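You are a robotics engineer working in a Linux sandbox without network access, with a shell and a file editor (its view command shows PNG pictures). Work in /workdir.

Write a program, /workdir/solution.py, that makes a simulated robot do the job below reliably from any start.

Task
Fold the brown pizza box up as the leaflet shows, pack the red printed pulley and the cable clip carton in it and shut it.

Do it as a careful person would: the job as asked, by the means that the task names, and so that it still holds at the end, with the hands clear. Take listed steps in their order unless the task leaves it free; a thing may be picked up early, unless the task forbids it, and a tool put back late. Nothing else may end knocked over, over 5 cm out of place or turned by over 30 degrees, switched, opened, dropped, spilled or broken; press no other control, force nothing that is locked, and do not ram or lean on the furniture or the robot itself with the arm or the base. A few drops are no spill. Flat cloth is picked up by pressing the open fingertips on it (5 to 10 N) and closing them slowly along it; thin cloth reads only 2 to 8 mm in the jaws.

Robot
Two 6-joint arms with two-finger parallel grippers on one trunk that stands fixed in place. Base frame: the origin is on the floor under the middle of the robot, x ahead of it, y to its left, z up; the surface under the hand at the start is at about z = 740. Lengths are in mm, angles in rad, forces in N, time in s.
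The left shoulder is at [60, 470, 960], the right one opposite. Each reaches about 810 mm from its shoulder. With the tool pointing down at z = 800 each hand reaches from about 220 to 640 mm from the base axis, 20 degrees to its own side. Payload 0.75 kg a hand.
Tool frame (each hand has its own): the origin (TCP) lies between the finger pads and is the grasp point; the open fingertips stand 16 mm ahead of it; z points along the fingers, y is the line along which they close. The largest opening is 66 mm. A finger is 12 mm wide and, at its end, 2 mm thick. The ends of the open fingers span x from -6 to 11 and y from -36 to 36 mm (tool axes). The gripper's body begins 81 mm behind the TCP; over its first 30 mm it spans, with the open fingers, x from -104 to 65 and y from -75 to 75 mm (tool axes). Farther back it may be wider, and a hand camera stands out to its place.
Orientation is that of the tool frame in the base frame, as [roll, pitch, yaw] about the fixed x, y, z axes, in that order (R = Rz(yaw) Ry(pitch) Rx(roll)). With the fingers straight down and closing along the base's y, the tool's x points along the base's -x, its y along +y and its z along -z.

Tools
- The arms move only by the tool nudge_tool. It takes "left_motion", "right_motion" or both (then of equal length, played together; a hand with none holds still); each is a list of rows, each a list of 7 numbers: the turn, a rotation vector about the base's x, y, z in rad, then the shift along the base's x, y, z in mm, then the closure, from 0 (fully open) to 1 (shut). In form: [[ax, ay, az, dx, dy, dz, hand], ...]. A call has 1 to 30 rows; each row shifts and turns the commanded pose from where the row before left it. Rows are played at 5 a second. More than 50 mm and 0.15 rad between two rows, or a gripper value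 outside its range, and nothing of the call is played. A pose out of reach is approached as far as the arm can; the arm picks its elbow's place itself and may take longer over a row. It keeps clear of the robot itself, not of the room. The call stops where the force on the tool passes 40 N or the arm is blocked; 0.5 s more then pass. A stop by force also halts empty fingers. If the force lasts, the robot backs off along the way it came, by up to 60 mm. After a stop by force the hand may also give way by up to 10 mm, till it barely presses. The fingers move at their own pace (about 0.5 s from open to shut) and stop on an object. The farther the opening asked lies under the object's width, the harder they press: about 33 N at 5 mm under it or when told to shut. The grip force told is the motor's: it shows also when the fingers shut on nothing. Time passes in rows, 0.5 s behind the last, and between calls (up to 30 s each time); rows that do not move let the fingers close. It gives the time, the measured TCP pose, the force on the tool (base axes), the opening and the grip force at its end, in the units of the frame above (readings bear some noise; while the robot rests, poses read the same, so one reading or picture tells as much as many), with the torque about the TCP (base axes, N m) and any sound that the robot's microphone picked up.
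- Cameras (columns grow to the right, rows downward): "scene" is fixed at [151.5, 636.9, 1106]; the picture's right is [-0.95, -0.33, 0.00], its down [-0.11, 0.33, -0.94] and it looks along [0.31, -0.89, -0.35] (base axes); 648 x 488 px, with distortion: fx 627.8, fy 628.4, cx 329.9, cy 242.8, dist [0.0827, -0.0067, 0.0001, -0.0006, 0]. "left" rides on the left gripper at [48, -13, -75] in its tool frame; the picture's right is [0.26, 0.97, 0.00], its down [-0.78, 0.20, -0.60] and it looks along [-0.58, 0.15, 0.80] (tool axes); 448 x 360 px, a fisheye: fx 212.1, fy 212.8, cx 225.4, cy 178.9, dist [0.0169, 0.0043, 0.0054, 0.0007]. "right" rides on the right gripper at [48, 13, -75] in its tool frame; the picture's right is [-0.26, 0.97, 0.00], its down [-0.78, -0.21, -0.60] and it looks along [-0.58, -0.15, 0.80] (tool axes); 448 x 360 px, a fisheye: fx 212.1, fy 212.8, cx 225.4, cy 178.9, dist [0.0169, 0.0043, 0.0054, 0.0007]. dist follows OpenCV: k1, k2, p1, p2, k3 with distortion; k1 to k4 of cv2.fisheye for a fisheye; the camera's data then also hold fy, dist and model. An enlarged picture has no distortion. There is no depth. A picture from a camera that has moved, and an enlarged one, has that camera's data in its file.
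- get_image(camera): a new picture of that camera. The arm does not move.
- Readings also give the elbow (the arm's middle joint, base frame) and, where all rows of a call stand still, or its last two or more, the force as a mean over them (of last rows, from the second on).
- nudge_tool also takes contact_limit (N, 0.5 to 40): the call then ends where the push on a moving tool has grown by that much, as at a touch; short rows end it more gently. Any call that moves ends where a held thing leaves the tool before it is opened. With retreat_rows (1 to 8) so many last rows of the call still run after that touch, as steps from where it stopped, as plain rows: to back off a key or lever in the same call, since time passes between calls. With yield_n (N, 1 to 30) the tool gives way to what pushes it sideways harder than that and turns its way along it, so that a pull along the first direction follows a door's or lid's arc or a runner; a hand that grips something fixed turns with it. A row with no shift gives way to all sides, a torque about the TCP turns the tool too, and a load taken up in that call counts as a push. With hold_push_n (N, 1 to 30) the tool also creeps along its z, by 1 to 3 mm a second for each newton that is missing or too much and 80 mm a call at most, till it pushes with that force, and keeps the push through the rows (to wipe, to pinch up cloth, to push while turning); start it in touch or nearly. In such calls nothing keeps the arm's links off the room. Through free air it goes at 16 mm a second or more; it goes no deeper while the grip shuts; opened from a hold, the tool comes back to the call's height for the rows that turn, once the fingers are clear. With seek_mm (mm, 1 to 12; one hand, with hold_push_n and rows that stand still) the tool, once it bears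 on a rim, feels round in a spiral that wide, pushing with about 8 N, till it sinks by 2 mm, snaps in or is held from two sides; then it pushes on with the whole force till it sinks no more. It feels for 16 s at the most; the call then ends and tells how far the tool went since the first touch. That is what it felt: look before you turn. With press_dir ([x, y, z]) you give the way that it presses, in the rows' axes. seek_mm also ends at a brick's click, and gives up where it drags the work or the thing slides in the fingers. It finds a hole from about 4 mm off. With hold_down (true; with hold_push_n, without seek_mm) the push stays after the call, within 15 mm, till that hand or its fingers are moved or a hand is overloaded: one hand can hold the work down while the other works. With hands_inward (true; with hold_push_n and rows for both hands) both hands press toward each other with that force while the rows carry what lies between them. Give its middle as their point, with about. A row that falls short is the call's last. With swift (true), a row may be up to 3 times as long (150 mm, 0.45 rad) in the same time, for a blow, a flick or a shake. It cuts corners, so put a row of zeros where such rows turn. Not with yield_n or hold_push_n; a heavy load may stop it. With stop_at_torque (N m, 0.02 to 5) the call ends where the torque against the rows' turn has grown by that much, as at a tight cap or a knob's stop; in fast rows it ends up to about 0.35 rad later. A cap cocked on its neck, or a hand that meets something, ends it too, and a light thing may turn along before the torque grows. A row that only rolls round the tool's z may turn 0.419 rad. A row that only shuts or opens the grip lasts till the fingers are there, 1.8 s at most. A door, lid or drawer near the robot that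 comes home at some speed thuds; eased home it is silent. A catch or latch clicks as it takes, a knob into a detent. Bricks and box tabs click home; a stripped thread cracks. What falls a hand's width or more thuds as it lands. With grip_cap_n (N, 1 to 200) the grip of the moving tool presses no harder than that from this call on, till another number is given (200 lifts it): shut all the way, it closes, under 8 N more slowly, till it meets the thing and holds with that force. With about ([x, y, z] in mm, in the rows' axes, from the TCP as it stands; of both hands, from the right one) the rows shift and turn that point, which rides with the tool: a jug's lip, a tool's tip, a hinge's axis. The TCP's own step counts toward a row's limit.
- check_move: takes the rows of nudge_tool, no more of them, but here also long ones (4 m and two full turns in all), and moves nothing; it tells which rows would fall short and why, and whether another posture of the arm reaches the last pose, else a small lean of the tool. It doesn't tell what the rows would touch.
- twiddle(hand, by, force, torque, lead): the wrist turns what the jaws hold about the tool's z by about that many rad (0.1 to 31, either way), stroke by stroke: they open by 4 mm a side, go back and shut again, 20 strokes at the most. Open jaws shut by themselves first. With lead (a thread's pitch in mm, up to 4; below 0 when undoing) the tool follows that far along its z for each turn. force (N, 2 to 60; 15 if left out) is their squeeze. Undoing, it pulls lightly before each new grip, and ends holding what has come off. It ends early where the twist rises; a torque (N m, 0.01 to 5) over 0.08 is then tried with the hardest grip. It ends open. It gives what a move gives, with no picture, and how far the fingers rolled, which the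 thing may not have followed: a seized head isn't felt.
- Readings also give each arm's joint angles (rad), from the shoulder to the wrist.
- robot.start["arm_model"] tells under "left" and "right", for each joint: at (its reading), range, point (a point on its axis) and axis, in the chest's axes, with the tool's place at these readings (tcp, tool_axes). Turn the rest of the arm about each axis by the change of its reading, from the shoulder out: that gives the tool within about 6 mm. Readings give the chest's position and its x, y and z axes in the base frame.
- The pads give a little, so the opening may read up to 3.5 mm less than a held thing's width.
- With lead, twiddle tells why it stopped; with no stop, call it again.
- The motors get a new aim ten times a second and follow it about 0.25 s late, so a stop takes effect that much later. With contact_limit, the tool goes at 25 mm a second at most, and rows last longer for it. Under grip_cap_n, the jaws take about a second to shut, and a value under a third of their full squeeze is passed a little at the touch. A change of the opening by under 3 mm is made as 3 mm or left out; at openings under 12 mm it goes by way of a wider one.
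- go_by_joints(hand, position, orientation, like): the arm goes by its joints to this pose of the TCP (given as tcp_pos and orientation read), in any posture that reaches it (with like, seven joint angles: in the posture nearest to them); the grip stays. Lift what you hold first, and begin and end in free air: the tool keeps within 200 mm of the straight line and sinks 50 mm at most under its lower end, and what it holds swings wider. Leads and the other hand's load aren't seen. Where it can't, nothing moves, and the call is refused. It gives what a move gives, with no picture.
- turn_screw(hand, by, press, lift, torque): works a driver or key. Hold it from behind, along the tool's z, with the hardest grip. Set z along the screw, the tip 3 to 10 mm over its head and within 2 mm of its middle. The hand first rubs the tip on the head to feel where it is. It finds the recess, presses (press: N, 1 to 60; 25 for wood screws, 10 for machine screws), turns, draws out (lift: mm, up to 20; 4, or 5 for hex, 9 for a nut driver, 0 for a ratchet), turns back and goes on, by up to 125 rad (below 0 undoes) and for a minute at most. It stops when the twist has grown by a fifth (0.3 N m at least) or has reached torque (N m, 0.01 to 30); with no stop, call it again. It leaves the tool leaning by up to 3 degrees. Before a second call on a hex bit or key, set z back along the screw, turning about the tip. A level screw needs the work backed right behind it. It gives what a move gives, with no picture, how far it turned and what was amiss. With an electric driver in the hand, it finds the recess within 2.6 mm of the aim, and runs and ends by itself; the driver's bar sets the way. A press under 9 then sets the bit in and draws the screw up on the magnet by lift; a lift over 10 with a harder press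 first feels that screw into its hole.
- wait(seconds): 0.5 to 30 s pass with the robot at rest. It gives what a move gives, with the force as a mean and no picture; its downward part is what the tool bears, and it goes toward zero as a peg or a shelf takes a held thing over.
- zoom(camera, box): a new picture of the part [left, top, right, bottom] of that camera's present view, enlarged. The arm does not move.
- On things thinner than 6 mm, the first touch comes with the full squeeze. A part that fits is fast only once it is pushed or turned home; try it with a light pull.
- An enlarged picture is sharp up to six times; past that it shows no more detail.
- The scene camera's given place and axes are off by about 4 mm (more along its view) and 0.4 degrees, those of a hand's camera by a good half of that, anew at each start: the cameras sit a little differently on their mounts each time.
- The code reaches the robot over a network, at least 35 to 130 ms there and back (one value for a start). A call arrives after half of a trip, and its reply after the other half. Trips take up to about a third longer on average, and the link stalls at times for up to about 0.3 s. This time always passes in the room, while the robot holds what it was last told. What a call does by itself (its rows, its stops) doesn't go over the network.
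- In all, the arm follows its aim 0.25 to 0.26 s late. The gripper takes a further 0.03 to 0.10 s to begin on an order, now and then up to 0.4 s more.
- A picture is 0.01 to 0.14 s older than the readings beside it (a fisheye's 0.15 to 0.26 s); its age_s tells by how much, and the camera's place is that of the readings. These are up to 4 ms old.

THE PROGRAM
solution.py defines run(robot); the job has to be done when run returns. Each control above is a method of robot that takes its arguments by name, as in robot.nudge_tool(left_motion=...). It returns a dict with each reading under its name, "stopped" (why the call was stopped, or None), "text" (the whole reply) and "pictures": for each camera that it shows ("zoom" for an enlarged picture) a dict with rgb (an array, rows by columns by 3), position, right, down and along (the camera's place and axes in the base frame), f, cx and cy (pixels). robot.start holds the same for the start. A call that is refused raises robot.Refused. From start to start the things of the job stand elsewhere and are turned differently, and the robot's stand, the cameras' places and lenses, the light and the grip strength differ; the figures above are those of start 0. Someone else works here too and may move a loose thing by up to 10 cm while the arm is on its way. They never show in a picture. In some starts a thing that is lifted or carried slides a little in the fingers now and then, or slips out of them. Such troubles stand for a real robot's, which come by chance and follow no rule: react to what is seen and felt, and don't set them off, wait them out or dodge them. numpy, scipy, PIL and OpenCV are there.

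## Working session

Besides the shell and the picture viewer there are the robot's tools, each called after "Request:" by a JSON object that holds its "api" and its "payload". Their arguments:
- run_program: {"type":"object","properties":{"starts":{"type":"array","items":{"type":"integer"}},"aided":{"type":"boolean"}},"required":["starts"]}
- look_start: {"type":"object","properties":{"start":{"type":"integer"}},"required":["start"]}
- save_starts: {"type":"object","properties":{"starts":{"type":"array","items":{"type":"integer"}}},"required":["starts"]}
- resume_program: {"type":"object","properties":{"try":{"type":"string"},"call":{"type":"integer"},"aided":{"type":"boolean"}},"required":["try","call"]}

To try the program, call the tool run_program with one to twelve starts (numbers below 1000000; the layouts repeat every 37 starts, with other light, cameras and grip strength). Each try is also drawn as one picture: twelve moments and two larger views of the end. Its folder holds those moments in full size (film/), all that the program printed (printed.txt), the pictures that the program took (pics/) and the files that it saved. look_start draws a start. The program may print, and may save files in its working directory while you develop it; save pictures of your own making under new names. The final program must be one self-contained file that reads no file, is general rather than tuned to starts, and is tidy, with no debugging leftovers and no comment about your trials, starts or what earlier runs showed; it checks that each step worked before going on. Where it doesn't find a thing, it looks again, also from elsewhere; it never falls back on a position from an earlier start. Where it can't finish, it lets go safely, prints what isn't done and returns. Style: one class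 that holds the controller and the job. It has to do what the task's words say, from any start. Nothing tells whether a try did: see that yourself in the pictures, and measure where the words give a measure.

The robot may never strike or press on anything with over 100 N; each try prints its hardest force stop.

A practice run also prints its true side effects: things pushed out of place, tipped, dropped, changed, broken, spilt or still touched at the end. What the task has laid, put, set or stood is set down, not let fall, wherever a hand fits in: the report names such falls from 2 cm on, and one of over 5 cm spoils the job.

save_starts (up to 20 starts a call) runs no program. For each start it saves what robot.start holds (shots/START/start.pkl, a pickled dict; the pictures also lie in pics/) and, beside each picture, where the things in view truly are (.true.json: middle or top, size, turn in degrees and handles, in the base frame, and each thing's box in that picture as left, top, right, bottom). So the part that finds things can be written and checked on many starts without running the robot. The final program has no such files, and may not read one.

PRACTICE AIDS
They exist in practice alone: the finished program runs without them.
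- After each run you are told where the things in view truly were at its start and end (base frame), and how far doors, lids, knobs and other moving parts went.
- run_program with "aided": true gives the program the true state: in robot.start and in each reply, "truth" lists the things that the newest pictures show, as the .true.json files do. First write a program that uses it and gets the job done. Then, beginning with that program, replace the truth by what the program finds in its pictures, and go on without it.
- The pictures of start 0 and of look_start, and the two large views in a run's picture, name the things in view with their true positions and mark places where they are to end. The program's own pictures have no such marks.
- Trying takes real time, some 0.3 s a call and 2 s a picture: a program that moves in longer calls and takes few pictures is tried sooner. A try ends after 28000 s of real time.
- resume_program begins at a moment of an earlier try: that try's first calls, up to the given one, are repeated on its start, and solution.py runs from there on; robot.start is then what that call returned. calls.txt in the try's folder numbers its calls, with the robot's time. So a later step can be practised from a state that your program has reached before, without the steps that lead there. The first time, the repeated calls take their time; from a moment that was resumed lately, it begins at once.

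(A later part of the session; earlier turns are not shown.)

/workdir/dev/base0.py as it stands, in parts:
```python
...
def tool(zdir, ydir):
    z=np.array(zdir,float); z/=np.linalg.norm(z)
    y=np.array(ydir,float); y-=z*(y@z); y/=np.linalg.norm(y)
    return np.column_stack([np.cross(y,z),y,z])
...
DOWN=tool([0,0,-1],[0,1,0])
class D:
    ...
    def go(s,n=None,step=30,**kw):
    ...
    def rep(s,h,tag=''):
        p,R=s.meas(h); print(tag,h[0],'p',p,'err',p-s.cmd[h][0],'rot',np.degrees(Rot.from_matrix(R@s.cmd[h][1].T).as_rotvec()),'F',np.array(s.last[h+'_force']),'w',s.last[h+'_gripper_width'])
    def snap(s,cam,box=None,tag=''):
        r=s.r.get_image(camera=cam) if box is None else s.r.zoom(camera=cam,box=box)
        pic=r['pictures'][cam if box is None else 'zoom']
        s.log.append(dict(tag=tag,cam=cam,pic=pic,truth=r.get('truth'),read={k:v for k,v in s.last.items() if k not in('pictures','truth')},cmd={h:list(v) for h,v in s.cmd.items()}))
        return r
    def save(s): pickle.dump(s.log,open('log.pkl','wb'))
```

Request:
{"api": "run_program", "payload": {"starts": [0], "aided": true}}

```text
start 0: the program ran to its end; ended at 57 s after 49 calls; force stops 0; side effects: none; picture: runs/004_start0/film.png
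truly, at the start (base frame, mm): brown pizza box middle [380.0, -54.0, 741.0], turned -156.0 degrees; red printed pulley middle [580.0, 16.0, 748.0], turned 78.0 degrees; brown pizza box inside top [381.0, -55.0, 743.0], turned -156.0 degrees; cable clip carton middle [602.0, -98.0, 748.0], turned 87.0 degrees; brown pizza box wall top middle [324.0, 74.0, 741.0], turned to -0.0 degrees (shut 90.0, open 0.0); brown pizza box inner wall middle [313.0, 99.0, 741.0], turned to 0.0 degrees (shut 90.0, open 0.0); brown pizza box front wall middle [335.0, 48.0, 741.0], turned to -0.0 degrees (shut 90.0, open 0.0); brown pizza box left front ear middle [432.0, 92.0, 741.0], turned to -0.0 degrees (shut 90.0, open 0.0); brown pizza box right front ear middle [238.0, 7.0, 741.0], turned to -0.0 degrees (shut 90.0, open 0.0); brown pizza box left side middle [477.0, -11.0, 741.0], turned to 0.0 degrees (shut 90.0, open 0.0); brown pizza box right side middle [283.0, -96.0, 741.0], turned to 0.0 degrees (shut 90.0, open 0.0); brown pizza box right back ear middle [327.0, -198.0, 741.0], turned to 0.0 degrees (shut 90.0, open 0.0); brown pizza box back wall middle [425.0, -155.0, 741.0], turned to -0.0 degrees (shut 90.0, open 0.0); brown pizza box right lid wing middle [381.0, -294.0, 741.0], turned to 0.0 degrees (shut 90.0, open 0.0); brown pizza box left back ear middle [522.0, -112.0, 741.0], turned to 0.0 degrees (shut 90.0, open 0.0); red scrap tray middle [455.0, 345.0, 754.0], turned -90.0 degrees
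truly, at the end (base frame, mm): brown pizza box middle [380.0, -54.0, 741.0], turned -156.0 degrees; red printed pulley middle [580.0, 16.0, 748.0], turned 78.0 degrees; brown pizza box inside top [381.0, -55.0, 743.0], turned -156.0 degrees; cable clip carton middle [602.0, -98.0, 748.0], turned 87.0 degrees; brown pizza box back wall middle [425.0, -155.0, 741.0], turned to -0.0 degrees (shut 90.0, open 0.0); brown pizza box right back ear middle [327.0, -198.0, 741.0], turned to 0.0 degrees (shut 90.0, open 0.0); brown pizza box lid middle [467.0, -253.0, 741.0], turned to 0.0 degrees (shut 90.0, open 0.0); brown pizza box right lid wing middle [381.0, -294.0, 741.0], turned to 0.0 degrees (shut 90.0, open 0.0); brown pizza box left back ear middle [522.0, -112.0, 741.0], turned to 0.0 degrees (shut 90.0, open 0.0); brown pizza box right side middle [283.0, -96.0, 741.0], turned to 0.0 degrees (shut 90.0, open 0.0); brown pizza box left lid wing middle [557.0, -217.0, 741.0], turned to 0.0 degrees (shut 90.0, open 0.0); brown pizza box lid flap middle [508.0, -345.0, 741.0], turned to 0.0 degrees (shut 90.0, open 0.0); brown pizza box left side middle [477.0, -11.0, 741.0], turned to 0.0 degrees (shut 90.0, open 0.0); red scrap tray middle [455.0, 345.0, 754.0], turned -90.0 degrees; black thumb nut middle [440.0, 488.0, 804.0], turned -90.0 degrees; brown pizza box front wall middle [335.0, 48.0, 741.0], turned to -0.0 degrees (shut 90.0, open 0.0)
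truly, parts that move: brown pizza box wall top turns from 90 (shut) to 0 (open) degrees: -0 at the start, -0 to -0 on the way, -0 at the end; brown pizza box inner wall turns from 90 (shut) to 0 (open) degrees: 0 at the start, 0 to 0 on the way, 0 at the end; brown pizza box front wall turns from 90 (shut) to 0 (open) degrees: -0 at the start, -0 to -0 on the way, -0 at the end; brown pizza box left front ear turns from 90 (shut) to 0 (open) degrees: -0 at the start, -0 to -0 on the way, -0 at the end; brown pizza box right front ear turns from 90 (shut) to 0 (open) degrees: -0 at the start, -0 to -0 on the way, -0 at the end; brown pizza box left side turns from 90 (shut) to 0 (open) degrees: 0 at the start, 0 to 0 on the way, 0 at the end; brown pizza box right side turns from 90 (shut) to 0 (open) degrees: 0 at the start, 0 to 0 on the way, 0 at the end; brown pizza box right back ear turns from 90 (shut) to 0 (open) degrees: 0 at the start, 0 to 0 on the way, 0 at the end
 l p [328.7 230.  861.5] err [-1.3  0.   1.5] rot [ 0.4  0.3 -0.4] F [ 3.8 -2.5 -2. ] w 66.0
 r p [ 299.7 -328.4 1001.3] err [-0.3  1.6  1.3] rot [-0.   0.3  0. ] F [3.4 1.6 0.7] w 66.0
 l p [328.6 230.  861.6] err [-1.4  0.   1.6] rot [ 0.4  0.3 -0.3] F [ 2.9 -2.6 -1.2] w 66.0
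 l p [328.3 230.8 860.8] err [-1.7  0.8  0.8] rot [0.4 0.1 0.1] F [ 2.7 -3.5 -1.7] w 0.0
 l p [326.8 231.2 862.8] err [-3.2  1.2  2.8] rot [-0.1  1.6  0.2] F [-1.   1.5 -0.7] w 66.0
 l p [327.  231.1 863. ] err [-3.   1.1  3. ] rot [-0.1  1.5  0. ] F [-1.2  0.3 -0.5] w 0.0
 l p [378.9 103.1 901.2] err [-1.1  3.1  1.2] rot [-0.3 -0.1 -0.4] F [-3.4  4.1 -1.2] w 66.0
 l p [378.8  60.4 854.8] err [-1.2  0.4  4.8] rot [-0.3 -0.4  0. ] F [-0.2 -0.6  2.6] w 66.0
 l p [418.1   4.6 849.2] err [-1.9  4.6 -0.8] rot [0.4 0.5 0.3] F [-2.7  3.2  1.2] w 66.0
 l p [328.8  50.9 903.1] err [-1.2  0.9  3.1] rot [ 1.3 -0.6 -0.7] F [-2.6  4.9 -0.6] w 66.0
 l p [328.1  51.5 901.9] err [-1.9  1.5  1.9] rot [ 0.3  1.6 -0.1] F [-3.1  4.2  0.2] w 66.0
 l p [327.    2.3 869.2] err [ -3.    2.3 -10.8] rot [ 1.7  2.3 -0.8] F [ 3.7 -5.5 -1.6] w 66.0
 l p [328.3  51.5 901.4] err [-1.7  1.5  1.4] rot [-0.1 -0.2 -0.5] F [-2.9  5.1 -0.5] w 66.0
 l p [379.6 103.8 890.3] err [-0.4  3.8 -9.7] rot [0.8 0.6 0.1] F [ 3.9 -4.9 -1.3] w 66.0
 r p [ 395.7 -205.4  899.9] err [-4.3 -5.4 -0.1] rot [ 0.   0.4 -0.1] F [-3.5 -2.4  0.2] w 66.0
 r p [ 400.9 -124.1  852.8] err [ 0.9 -4.1  2.8] rot [ 0.1 -0.4 -0.1] F [0.7 0.  1.4] w 66.0
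 r p [419.6 -51.2 851.1] err [-0.4 -1.2  1.1] rot [ 0.2 -0.2 -0.1] F [ 0.2 -0.1  1.6] w 66.0
 r p [ 377.2 -154.7  887.5] err [ -2.8  -4.7 -12.5] rot [-0.7  2.7 -0.7] F [ 1.7  1.1 -3.4] w 66.0
 r p [ 377.8 -153.   890.5] err [-2.2 -3.  -9.5] rot [-0.5  0.5  0.2] F [ 4.   4.9 -0.7] w 66.0
 r p [ 377.5 -153.9  895.1] err [-2.5 -3.9 -4.9] rot [-1.8  0.3 -0.2] F [-2.2 -1.7 -1.4] w 66.0
 r p [ 397.3 -202.5  892. ] err [-2.7 -2.5 -8. ] rot [-0.4  0.6 -0.2] F [ 3.3  2.5 -1.9] w 66.0
```

```bash
cd /workdir; python3 - <<'EOF'
import pickle, numpy as np
from PIL import Image
L=pickle.load(open('runs/004_start0/log.pkl','rb'))
W=Image.new('RGB',(1500,1000))
z=[l for l in L if l['tag']=='grip' and l['cam']=='scene'][1::2]
for k,l in enumerate(z):
    print(l['pic']['rgb'].shape)
    im=(255*(l['pic']['rgb']/255.)**0.55).astype('uint8')
    W.paste(Image.fromarray(im),((k%2)*560,(k//2)*490))
z=[l for l in L if l['tag']=='grip' and l['cam']=='left']
for k,l in enumerate(z[:2]):
    im=(255*(l['pic']['rgb']/255.)**0.7).astype('uint8')
    W.paste(Image.fromarray(im),(1100,k*490))
W.save('m1.png')
EOF
```

```text
(488, 648, 3)
(488, 648, 3)
(488, 648, 3)
(488, 648, 3)
```

View /workdir/m1.png

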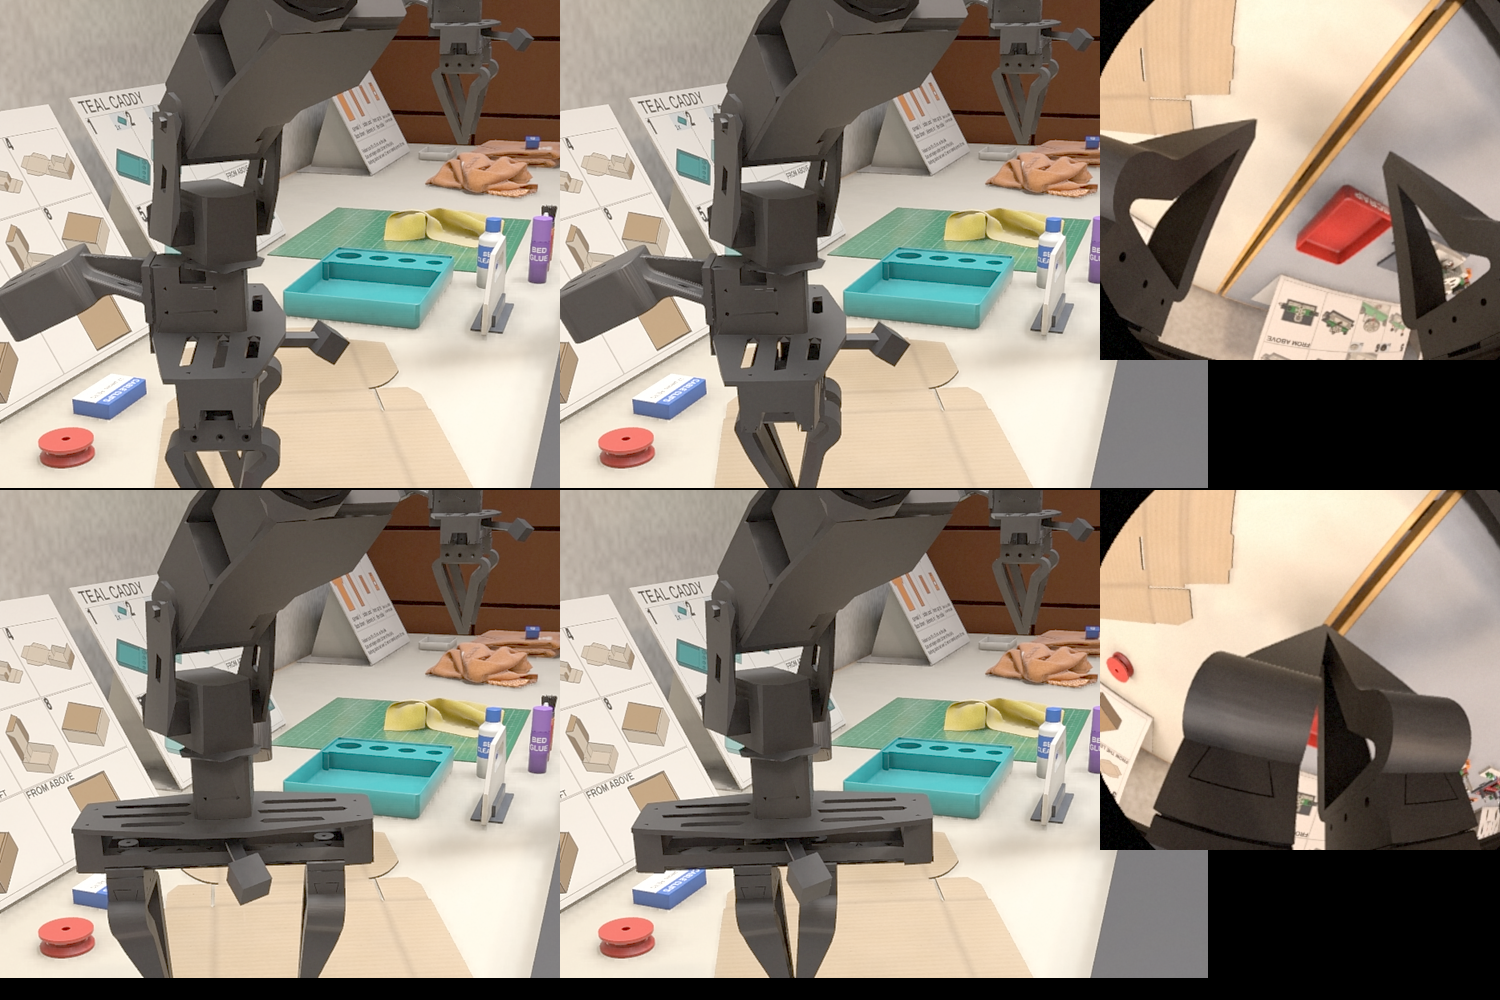

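```bash
cd /workdir/dev; cat > e1.py <<'EOF'
def run(robot):
    d=D(robot)
    S=robot.start['pictures']['scene']
    c=S['position']; P=c+S['along']*520
    z=S['down']
    d.go(right=([300,-330,1000],DOWN,0))
    for y in (S['right']*-1,S['along']*-1):
        R=tool(z,y)
        for g in (0,1):
            d.go(left=(P+z*30,R,g),n=4); d.go(left=(None,None,g),n=4); d.rep('left')
            d.snap('scene',[210,110,450,320],tag='grip')
            d.snap('scene',[275,220,385,310],tag='grip')
    d.go(left=([330,100,950],DOWN,0))
    d.go(left=(None,None,1),n=4)
    d.snap('left',[175,100,275,200],tag='tip')
    d.go(left=(None,None,0),n=4)
    d.snap('left',[110,90,190,170],tag='tip')
    d.snap('left',[260,130,340,210],tag='tip')
    d.go(left=([330,300,1000],DOWN,0))
    for b in ([220,330,350,420],[340,330,470,420],[220,260,350,350],[340,260,470,350],[235,215,325,285],[320,215,410,285]):
        d.snap('scene',b,tag='blank')
    d.save()
EOF
cat base0.py e1.py > ../solution.py
```

```text
(no output)
```

Request:
{"api": "run_program", "payload": {"starts": [0]}}

```text
start 0: the program ran to its end; ended at 26 s after 30 calls; force stops 0; side effects: none; picture: runs/005_start0/film.png
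truly, at the start (base frame, mm): brown pizza box middle [380.0, -54.0, 741.0], turned -156.0 degrees; red printed pulley middle [580.0, 16.0, 748.0], turned 78.0 degrees; brown pizza box inside top [381.0, -55.0, 743.0], turned -156.0 degrees; cable clip carton middle [602.0, -98.0, 748.0], turned 87.0 degrees; brown pizza box wall top middle [324.0, 74.0, 741.0], turned to -0.0 degrees (shut 90.0, open 0.0); brown pizza box inner wall middle [313.0, 99.0, 741.0], turned to 0.0 degrees (shut 90.0, open 0.0); brown pizza box front wall middle [335.0, 48.0, 741.0], turned to -0.0 degrees (shut 90.0, open 0.0); brown pizza box left front ear middle [432.0, 92.0, 741.0], turned to -0.0 degrees (shut 90.0, open 0.0); brown pizza box right front ear middle [238.0, 7.0, 741.0], turned to -0.0 degrees (shut 90.0, open 0.0); brown pizza box left side middle [477.0, -11.0, 741.0], turned to 0.0 degrees (shut 90.0, open 0.0); brown pizza box right side middle [283.0, -96.0, 741.0], turned to 0.0 degrees (shut 90.0, open 0.0); brown pizza box right back ear middle [327.0, -198.0, 741.0], turned to 0.0 degrees (shut 90.0, open 0.0); brown pizza box back wall middle [425.0, -155.0, 741.0], turned to -0.0 degrees (shut 90.0, open 0.0); brown pizza box right lid wing middle [381.0, -294.0, 741.0], turned to 0.0 degrees (shut 90.0, open 0.0); brown pizza box left back ear middle [522.0, -112.0, 741.0], turned to 0.0 degrees (shut 90.0, open 0.0); red scrap tray middle [455.0, 345.0, 754.0], turned -90.0 degrees
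truly, at the end (base frame, mm): brown pizza box middle [380.0, -54.0, 741.0], turned -156.0 degrees; red printed pulley middle [580.0, 16.0, 748.0], turned 78.0 degrees; brown pizza box inside top [381.0, -55.0, 743.0], turned -156.0 degrees; cable clip carton middle [602.0, -98.0, 748.0], turned 87.0 degrees; white carrying handle middle [275.0, -495.0, 790.0], turned 0.0 degrees; brown pizza box right lid wing middle [381.0, -294.0, 741.0], turned to 0.0 degrees (shut 90.0, open 0.0); red scrap tray middle [455.0, 345.0, 754.0], turned -90.0 degrees; black thumb nut middle [440.0, 488.0, 804.0], turned -90.0 degrees; brown pizza box right back ear middle [327.0, -198.0, 741.0], turned to 0.0 degrees (shut 90.0, open 0.0); grey handle holder middle [275.0, -495.0, 750.0], turned -90.0 degrees; brown pizza box lid middle [467.0, -253.0, 741.0], turned to 0.0 degrees (shut 90.0, open 0.0); brown pizza box inner wall middle [313.0, 99.0, 741.0], turned to 0.0 degrees (shut 90.0, open 0.0); brown pizza box lid flap middle [508.0, -345.0, 741.0], turned to 0.0 degrees (shut 90.0, open 0.0); big white gear middle [440.0, 550.0, 808.0], turned -90.0 degrees; brown pizza box back wall middle [425.0, -155.0, 741.0], turned to -0.0 degrees (shut 90.0, open 0.0); brown pizza box wall top middle [324.0, 74.0, 741.0], turned to -0.0 degrees (shut 90.0, open 0.0)
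truly, parts that move: brown pizza box wall top turns from 90 (shut) to 0 (open) degrees: -0 at the start, -0 to -0 on the way, -0 at the end; brown pizza box inner wall turns from 90 (shut) to 0 (open) degrees: 0 at the start, 0 to 0 on the way, 0 at the end; brown pizza box front wall turns from 90 (shut) to 0 (open) degrees: -0 at the start, -0 to -0 on the way, -0 at the end; brown pizza box left front ear turns from 90 (shut) to 0 (open) degrees: -0 at the start, -0 to -0 on the way, -0 at the end; brown pizza box right front ear turns from 90 (shut) to 0 (open) degrees: -0 at the start, -0 to -0 on the way, -0 at the end; brown pizza box left side turns from 90 (shut) to 0 (open) degrees: 0 at the start, 0 to 0 on the way, 0 at the end; brown pizza box right side turns from 90 (shut) to 0 (open) degrees: 0 at the start, 0 to 0 on the way, 0 at the end; brown pizza box right back ear turns from 90 (shut) to 0 (open) degrees: 0 at the start, 0 to 0 on the way, 0 at the end
 l p [307.7 187.3 897. ] err [ 0.7  1.7 -0.5] rot [0.5 1.7 0.7] F [ 3.3 -3.9 -0.6] w 66.0
 l p [307.5 187.3 897.4] err [ 0.5  1.7 -0.1] rot [0.5 1.8 0.5] F [ 1.9 -3.5 -1. ] w 0.0
 l p [305.9 187.  896.5] err [-1.1  1.4 -1. ] rot [ 0.5  0.4 -0.4] F [ 2.6 -2.9 -1.2] w 65.8
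 l p [306.  187.2 896.9] err [-1.   1.6 -0.6] rot [ 0.6  0.2 -0.4] F [ 1.2 -1.4 -1.3] w 0.0
```

```bash
cd /workdir; python3 - <<'EOF'
import pickle, numpy as np, cv2, glob
from PIL import Image
from scipy.spatial.transform import Rotation as Rot
L=pickle.load(open(sorted(glob.glob('runs/*/log.pkl'))[-1],'rb'))
z=[l for l in L if l['tag']=='grip']
W=Image.new('RGB',(1800,1000))
for k,l in enumerate(z[::2]):
    pic=l['pic']; p=np.array(l['read']['left_tcp_pos']); R=Rot.from_euler('xyz',l['read']['left_orientation']).as_matrix()
    ax=R[:,1] if k<2 else R[:,0]
    s=3.5
    u,v=np.meshgrid((np.arange(int(250*s))/s-125),np.arange(int(140*s))/s-110)
    X=p+u[...,None]*ax+v[...,None]*R[:,2]-pic['position']
    zc=X@pic['along']; im=cv2.remap(pic['rgb'],(X@pic['right']/zc*pic['f']+pic['cx']).astype('f4'),(X@pic['down']/zc*pic['f']+pic['cy']).astype('f4'),cv2.INTER_CUBIC)
    im=(255*(im/255.)**0.55).astype('uint8')
    for g in range(-120,121,20):
        x=int((g+125)*s); im[::4,x]=(255,0,0); cv2.putText(im,str(g),(x,12),0,0.4,(0,0,255))
    for g in range(-100,31,20):
        y=int((g+110)*s); im[y,::4]=(255,0,0); cv2.putText(im,str(g),(0,y),0,0.4,(0,0,255))
    W.paste(Image.fromarray(im),((k%2)*900,(k//2)*500))
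W.save('m1.png')
W=Image.new('RGB',(1400,950))
for k,l in enumerate([z[3],z[7]]):
    W.paste(Image.fromarray((255*(l['pic']['rgb']/255.)**0.55).astype('uint8')),(k*660,0))
for k,l in enumerate([l for l in L if l['tag']=='tip']):
    W.paste(Image.fromarray((255*(l['pic']['rgb']/255.)**0.55).astype('uint8')),(k*460,500))
W.save('m2.png')
EOF
```

```text
(no output)
```

View /workdir/m1.png

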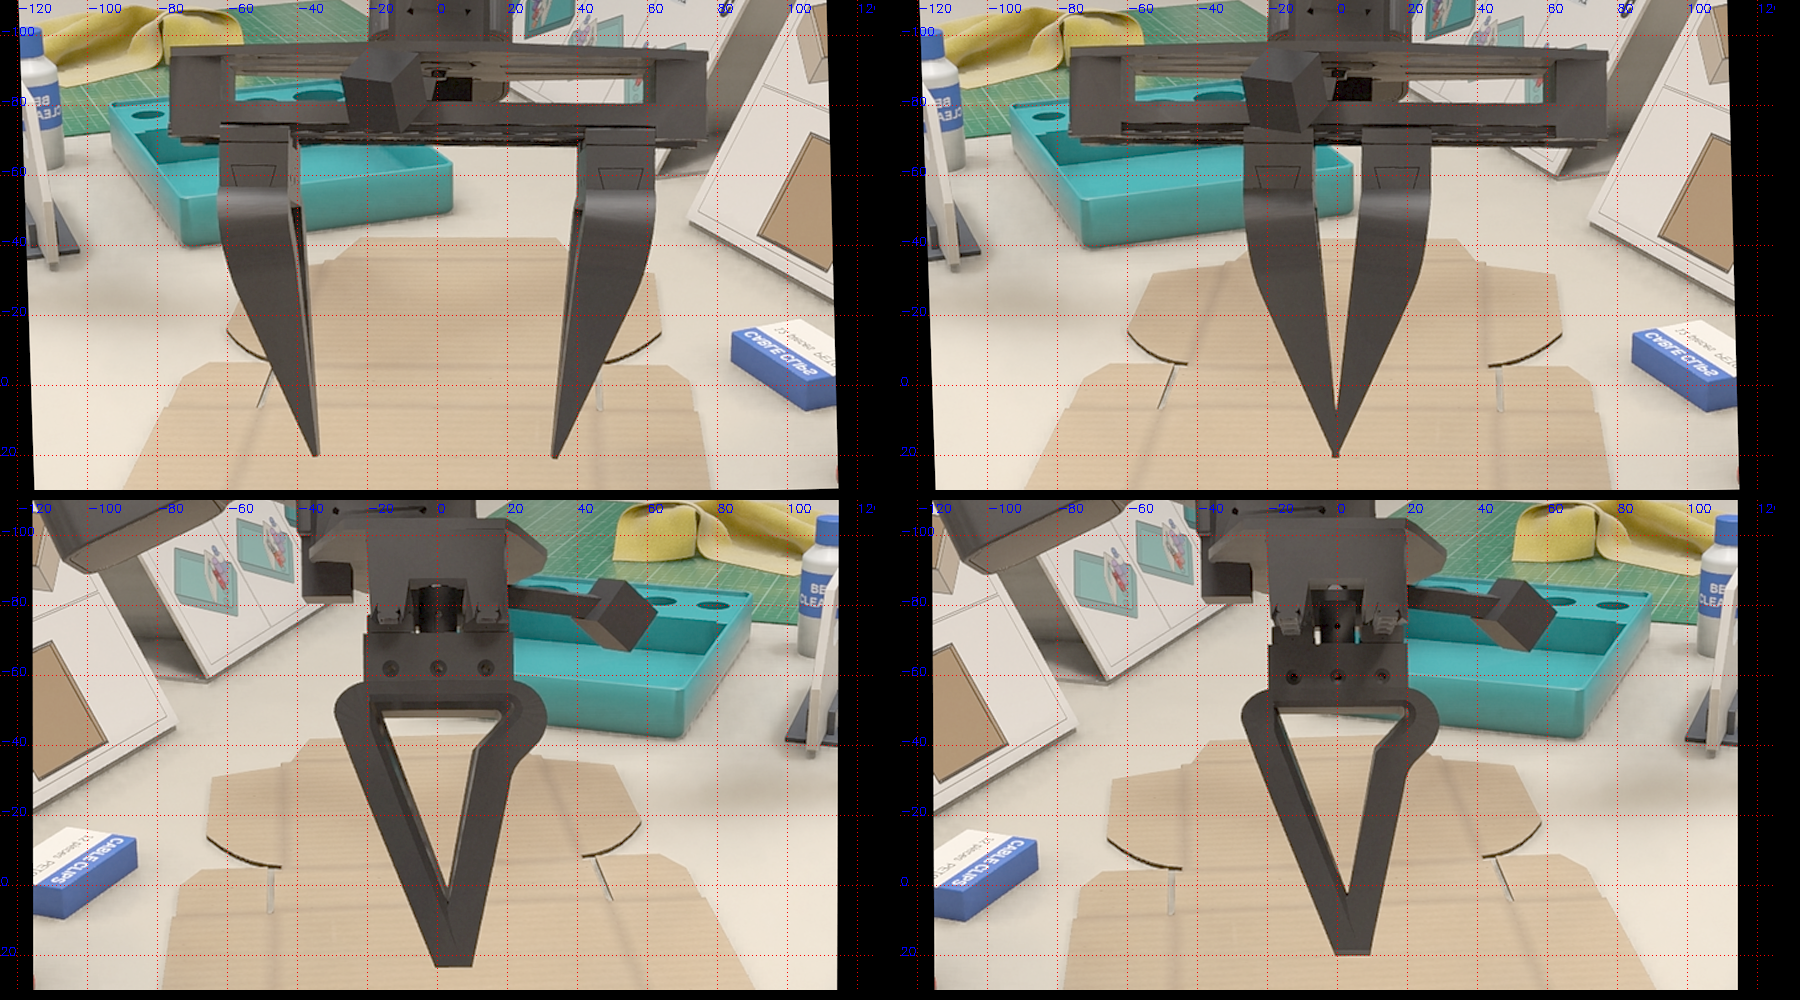

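View /workdir/m2.png

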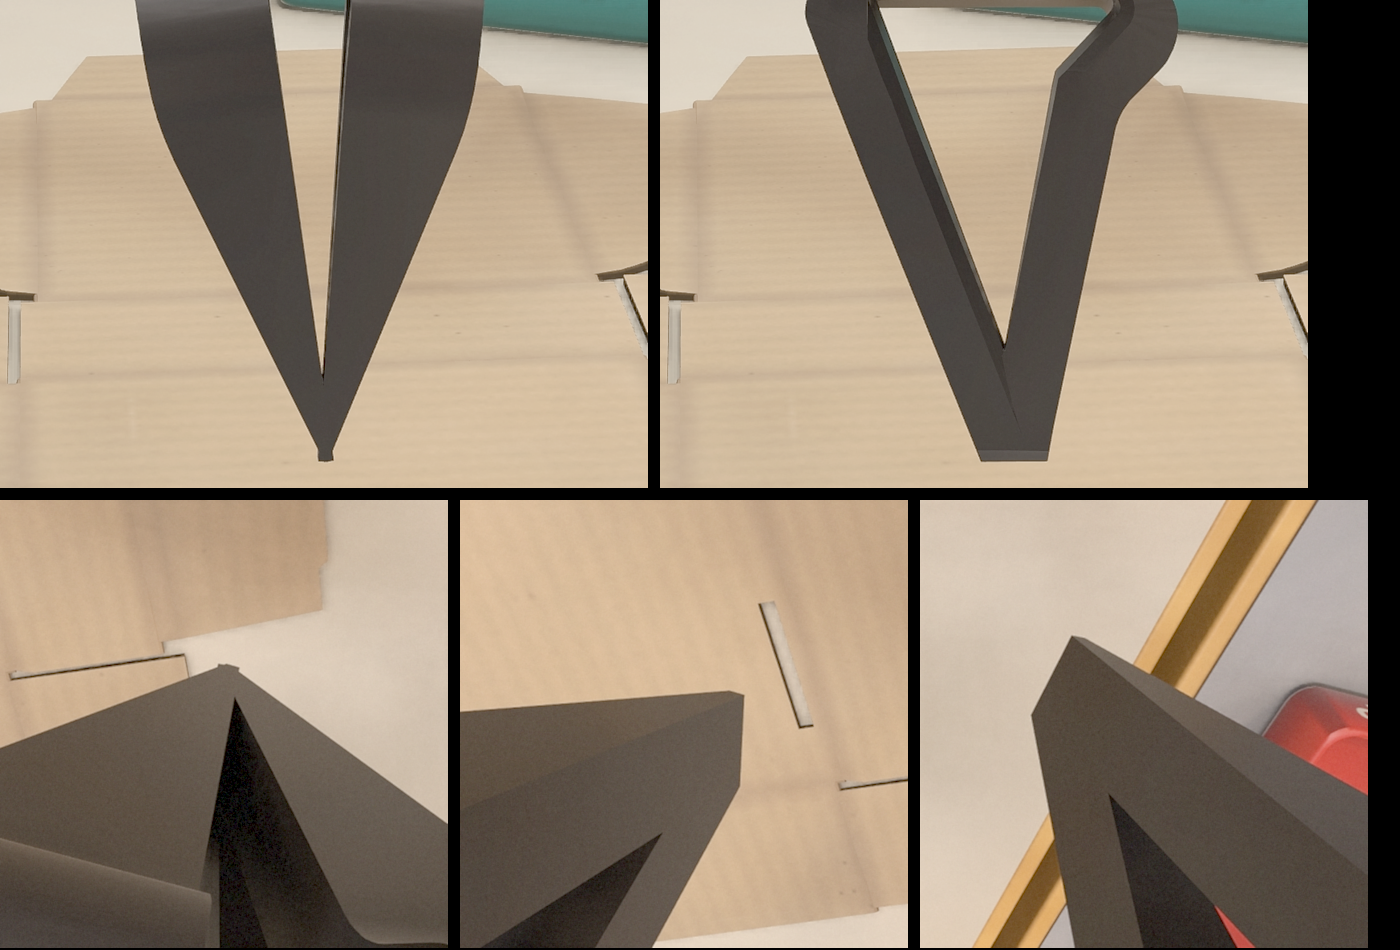

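```bash
cd /workdir; cat > dev/vis0.py <<'EOF'
import numpy as np, cv2
def project(pic,X,pos=None,R=None):
    if pos is None: pos=pic['position']; R=np.array([pic['right'],pic['down'],pic['along']]).T
    c=(np.asarray(X,float)-pos)@R
    fx=pic['f']; fy=pic.get('fy',fx); m=pic.get('model'); k=pic.get('dist')
    if m=='fisheye':
        r=np.hypot(c[...,0],c[...,1])+1e-9; t=np.arctan2(r,c[...,2]); t2=t*t
        s=t*(1+t2*(k[0]+t2*(k[1]+t2*(k[2]+t2*k[3]))))/r; x=c[...,0]*s; y=c[...,1]*s
    else:
        x=c[...,0]/c[...,2]; y=c[...,1]/c[...,2]
        if m=='radial':
            r2=x*x+y*y; s=1+r2*(k[0]+r2*(k[1]+r2*k[4]))
            x,y=x*s+2*k[2]*x*y+k[3]*(r2+2*x*x), y*s+k[2]*(r2+2*y*y)+2*k[3]*x*y
    return np.stack([x*fx+pic['cx'],y*fy+pic['cy']],-1)
EOF
python3 - <<'EOF'
import sys; sys.path.insert(0,'dev')
from vis0 import *
import pickle, glob
from PIL import Image
L=pickle.load(open('runs/005_start0/log.pkl','rb'))
th=np.radians(23.7); c=np.array([380,-54,743.]); R=np.array([[np.cos(th),-np.sin(th),0],[np.sin(th),np.cos(th),0],[0,0,1]])
s=3
Y,X=np.meshgrid(np.arange(-370*s,220*s)/s,np.arange(-150*s,150*s)/s)
P=np.stack([X,Y,0*X],-1)@R.T+c
out=np.zeros(X.shape+(3,),'uint8')
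for l in L:
    if l['tag']=='blank':
        uv=project(l['pic'],P).astype('f4'); im=cv2.remap(l['pic']['rgb'],uv[...,0],uv[...,1],cv2.INTER_CUBIC)
        m=(uv[...,0]>2)&(uv[...,0]<645)&(uv[...,1]>2)&(uv[...,1]<485); out[m]=im[m]
for g in range(-360,221,20):
    x=int((g+370)*s); out[::4,x]=(255,0,0); cv2.putText(out,str(g),(x,12),0,0.4,(0,0,255))
for g in range(-140,150,20):
    y=int((g+150)*s); out[y,::4]=(255,0,0); cv2.putText(out,str(g),(0,y),0,0.4,(0,0,255))
Image.fromarray(out).save('m1.png')
EOF
```

```text
Traceback (most recent call last):
  File "<stdin>", line 16, in <module>
IndexError: index 1770 is out of bounds for axis 1 with size 1770
```

View /workdir/m1.png

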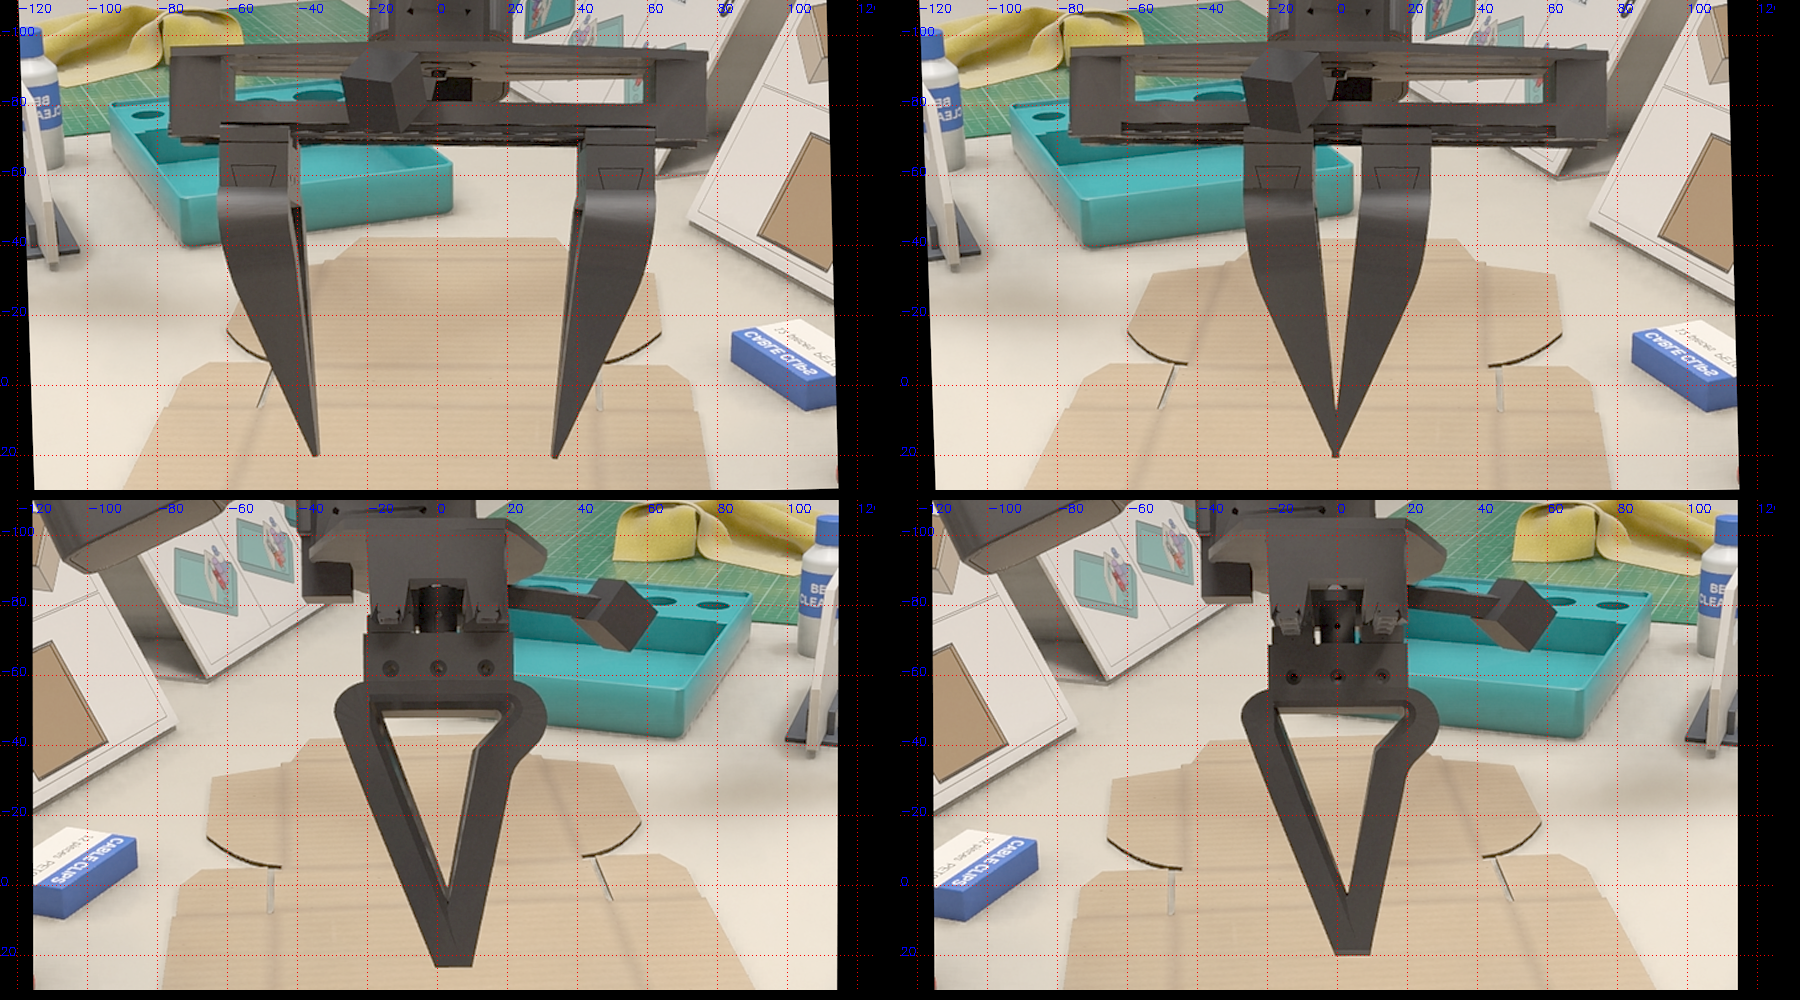

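```bash
cd /workdir; python3 - <<'EOF'
import sys; sys.path.insert(0,'dev')
from vis0 import *
import pickle, glob
from PIL import Image
L=pickle.load(open('runs/005_start0/log.pkl','rb'))
th=np.radians(23.7); c=np.array([380,-54,743.]); R=np.array([[np.cos(th),-np.sin(th),0],[np.sin(th),np.cos(th),0],[0,0,1]])
s=3
Y,X=np.meshgrid(np.arange(-370*s,220*s)/s,np.arange(-150*s,150*s)/s)
P=np.stack([X,Y,0*X],-1)@R.T+c
out=np.zeros(X.shape+(3,),'uint8')
for l in L:
    if l['tag']=='blank':
        uv=project(l['pic'],P).astype('f4'); im=cv2.remap(l['pic']['rgb'],uv[...,0],uv[...,1],cv2.INTER_CUBIC)
        m=(uv[...,0]>2)&(uv[...,0]<645)&(uv[...,1]>2)&(uv[...,1]<485); out[m]=im[m]
for g in range(-360,220,20):
    x=int((g+370)*s); out[::4,x]=(255,0,0); cv2.putText(out,str(g),(x,12),0,0.4,(0,0,255))
for g in range(-140,150,20):
    y=int((g+150)*s); out[y,::4]=(255,0,0); cv2.putText(out,str(g),(0,y),0,0.4,(0,0,255))
Image.fromarray(out).save('m3.png')
EOF
```

```text
(no output)
```

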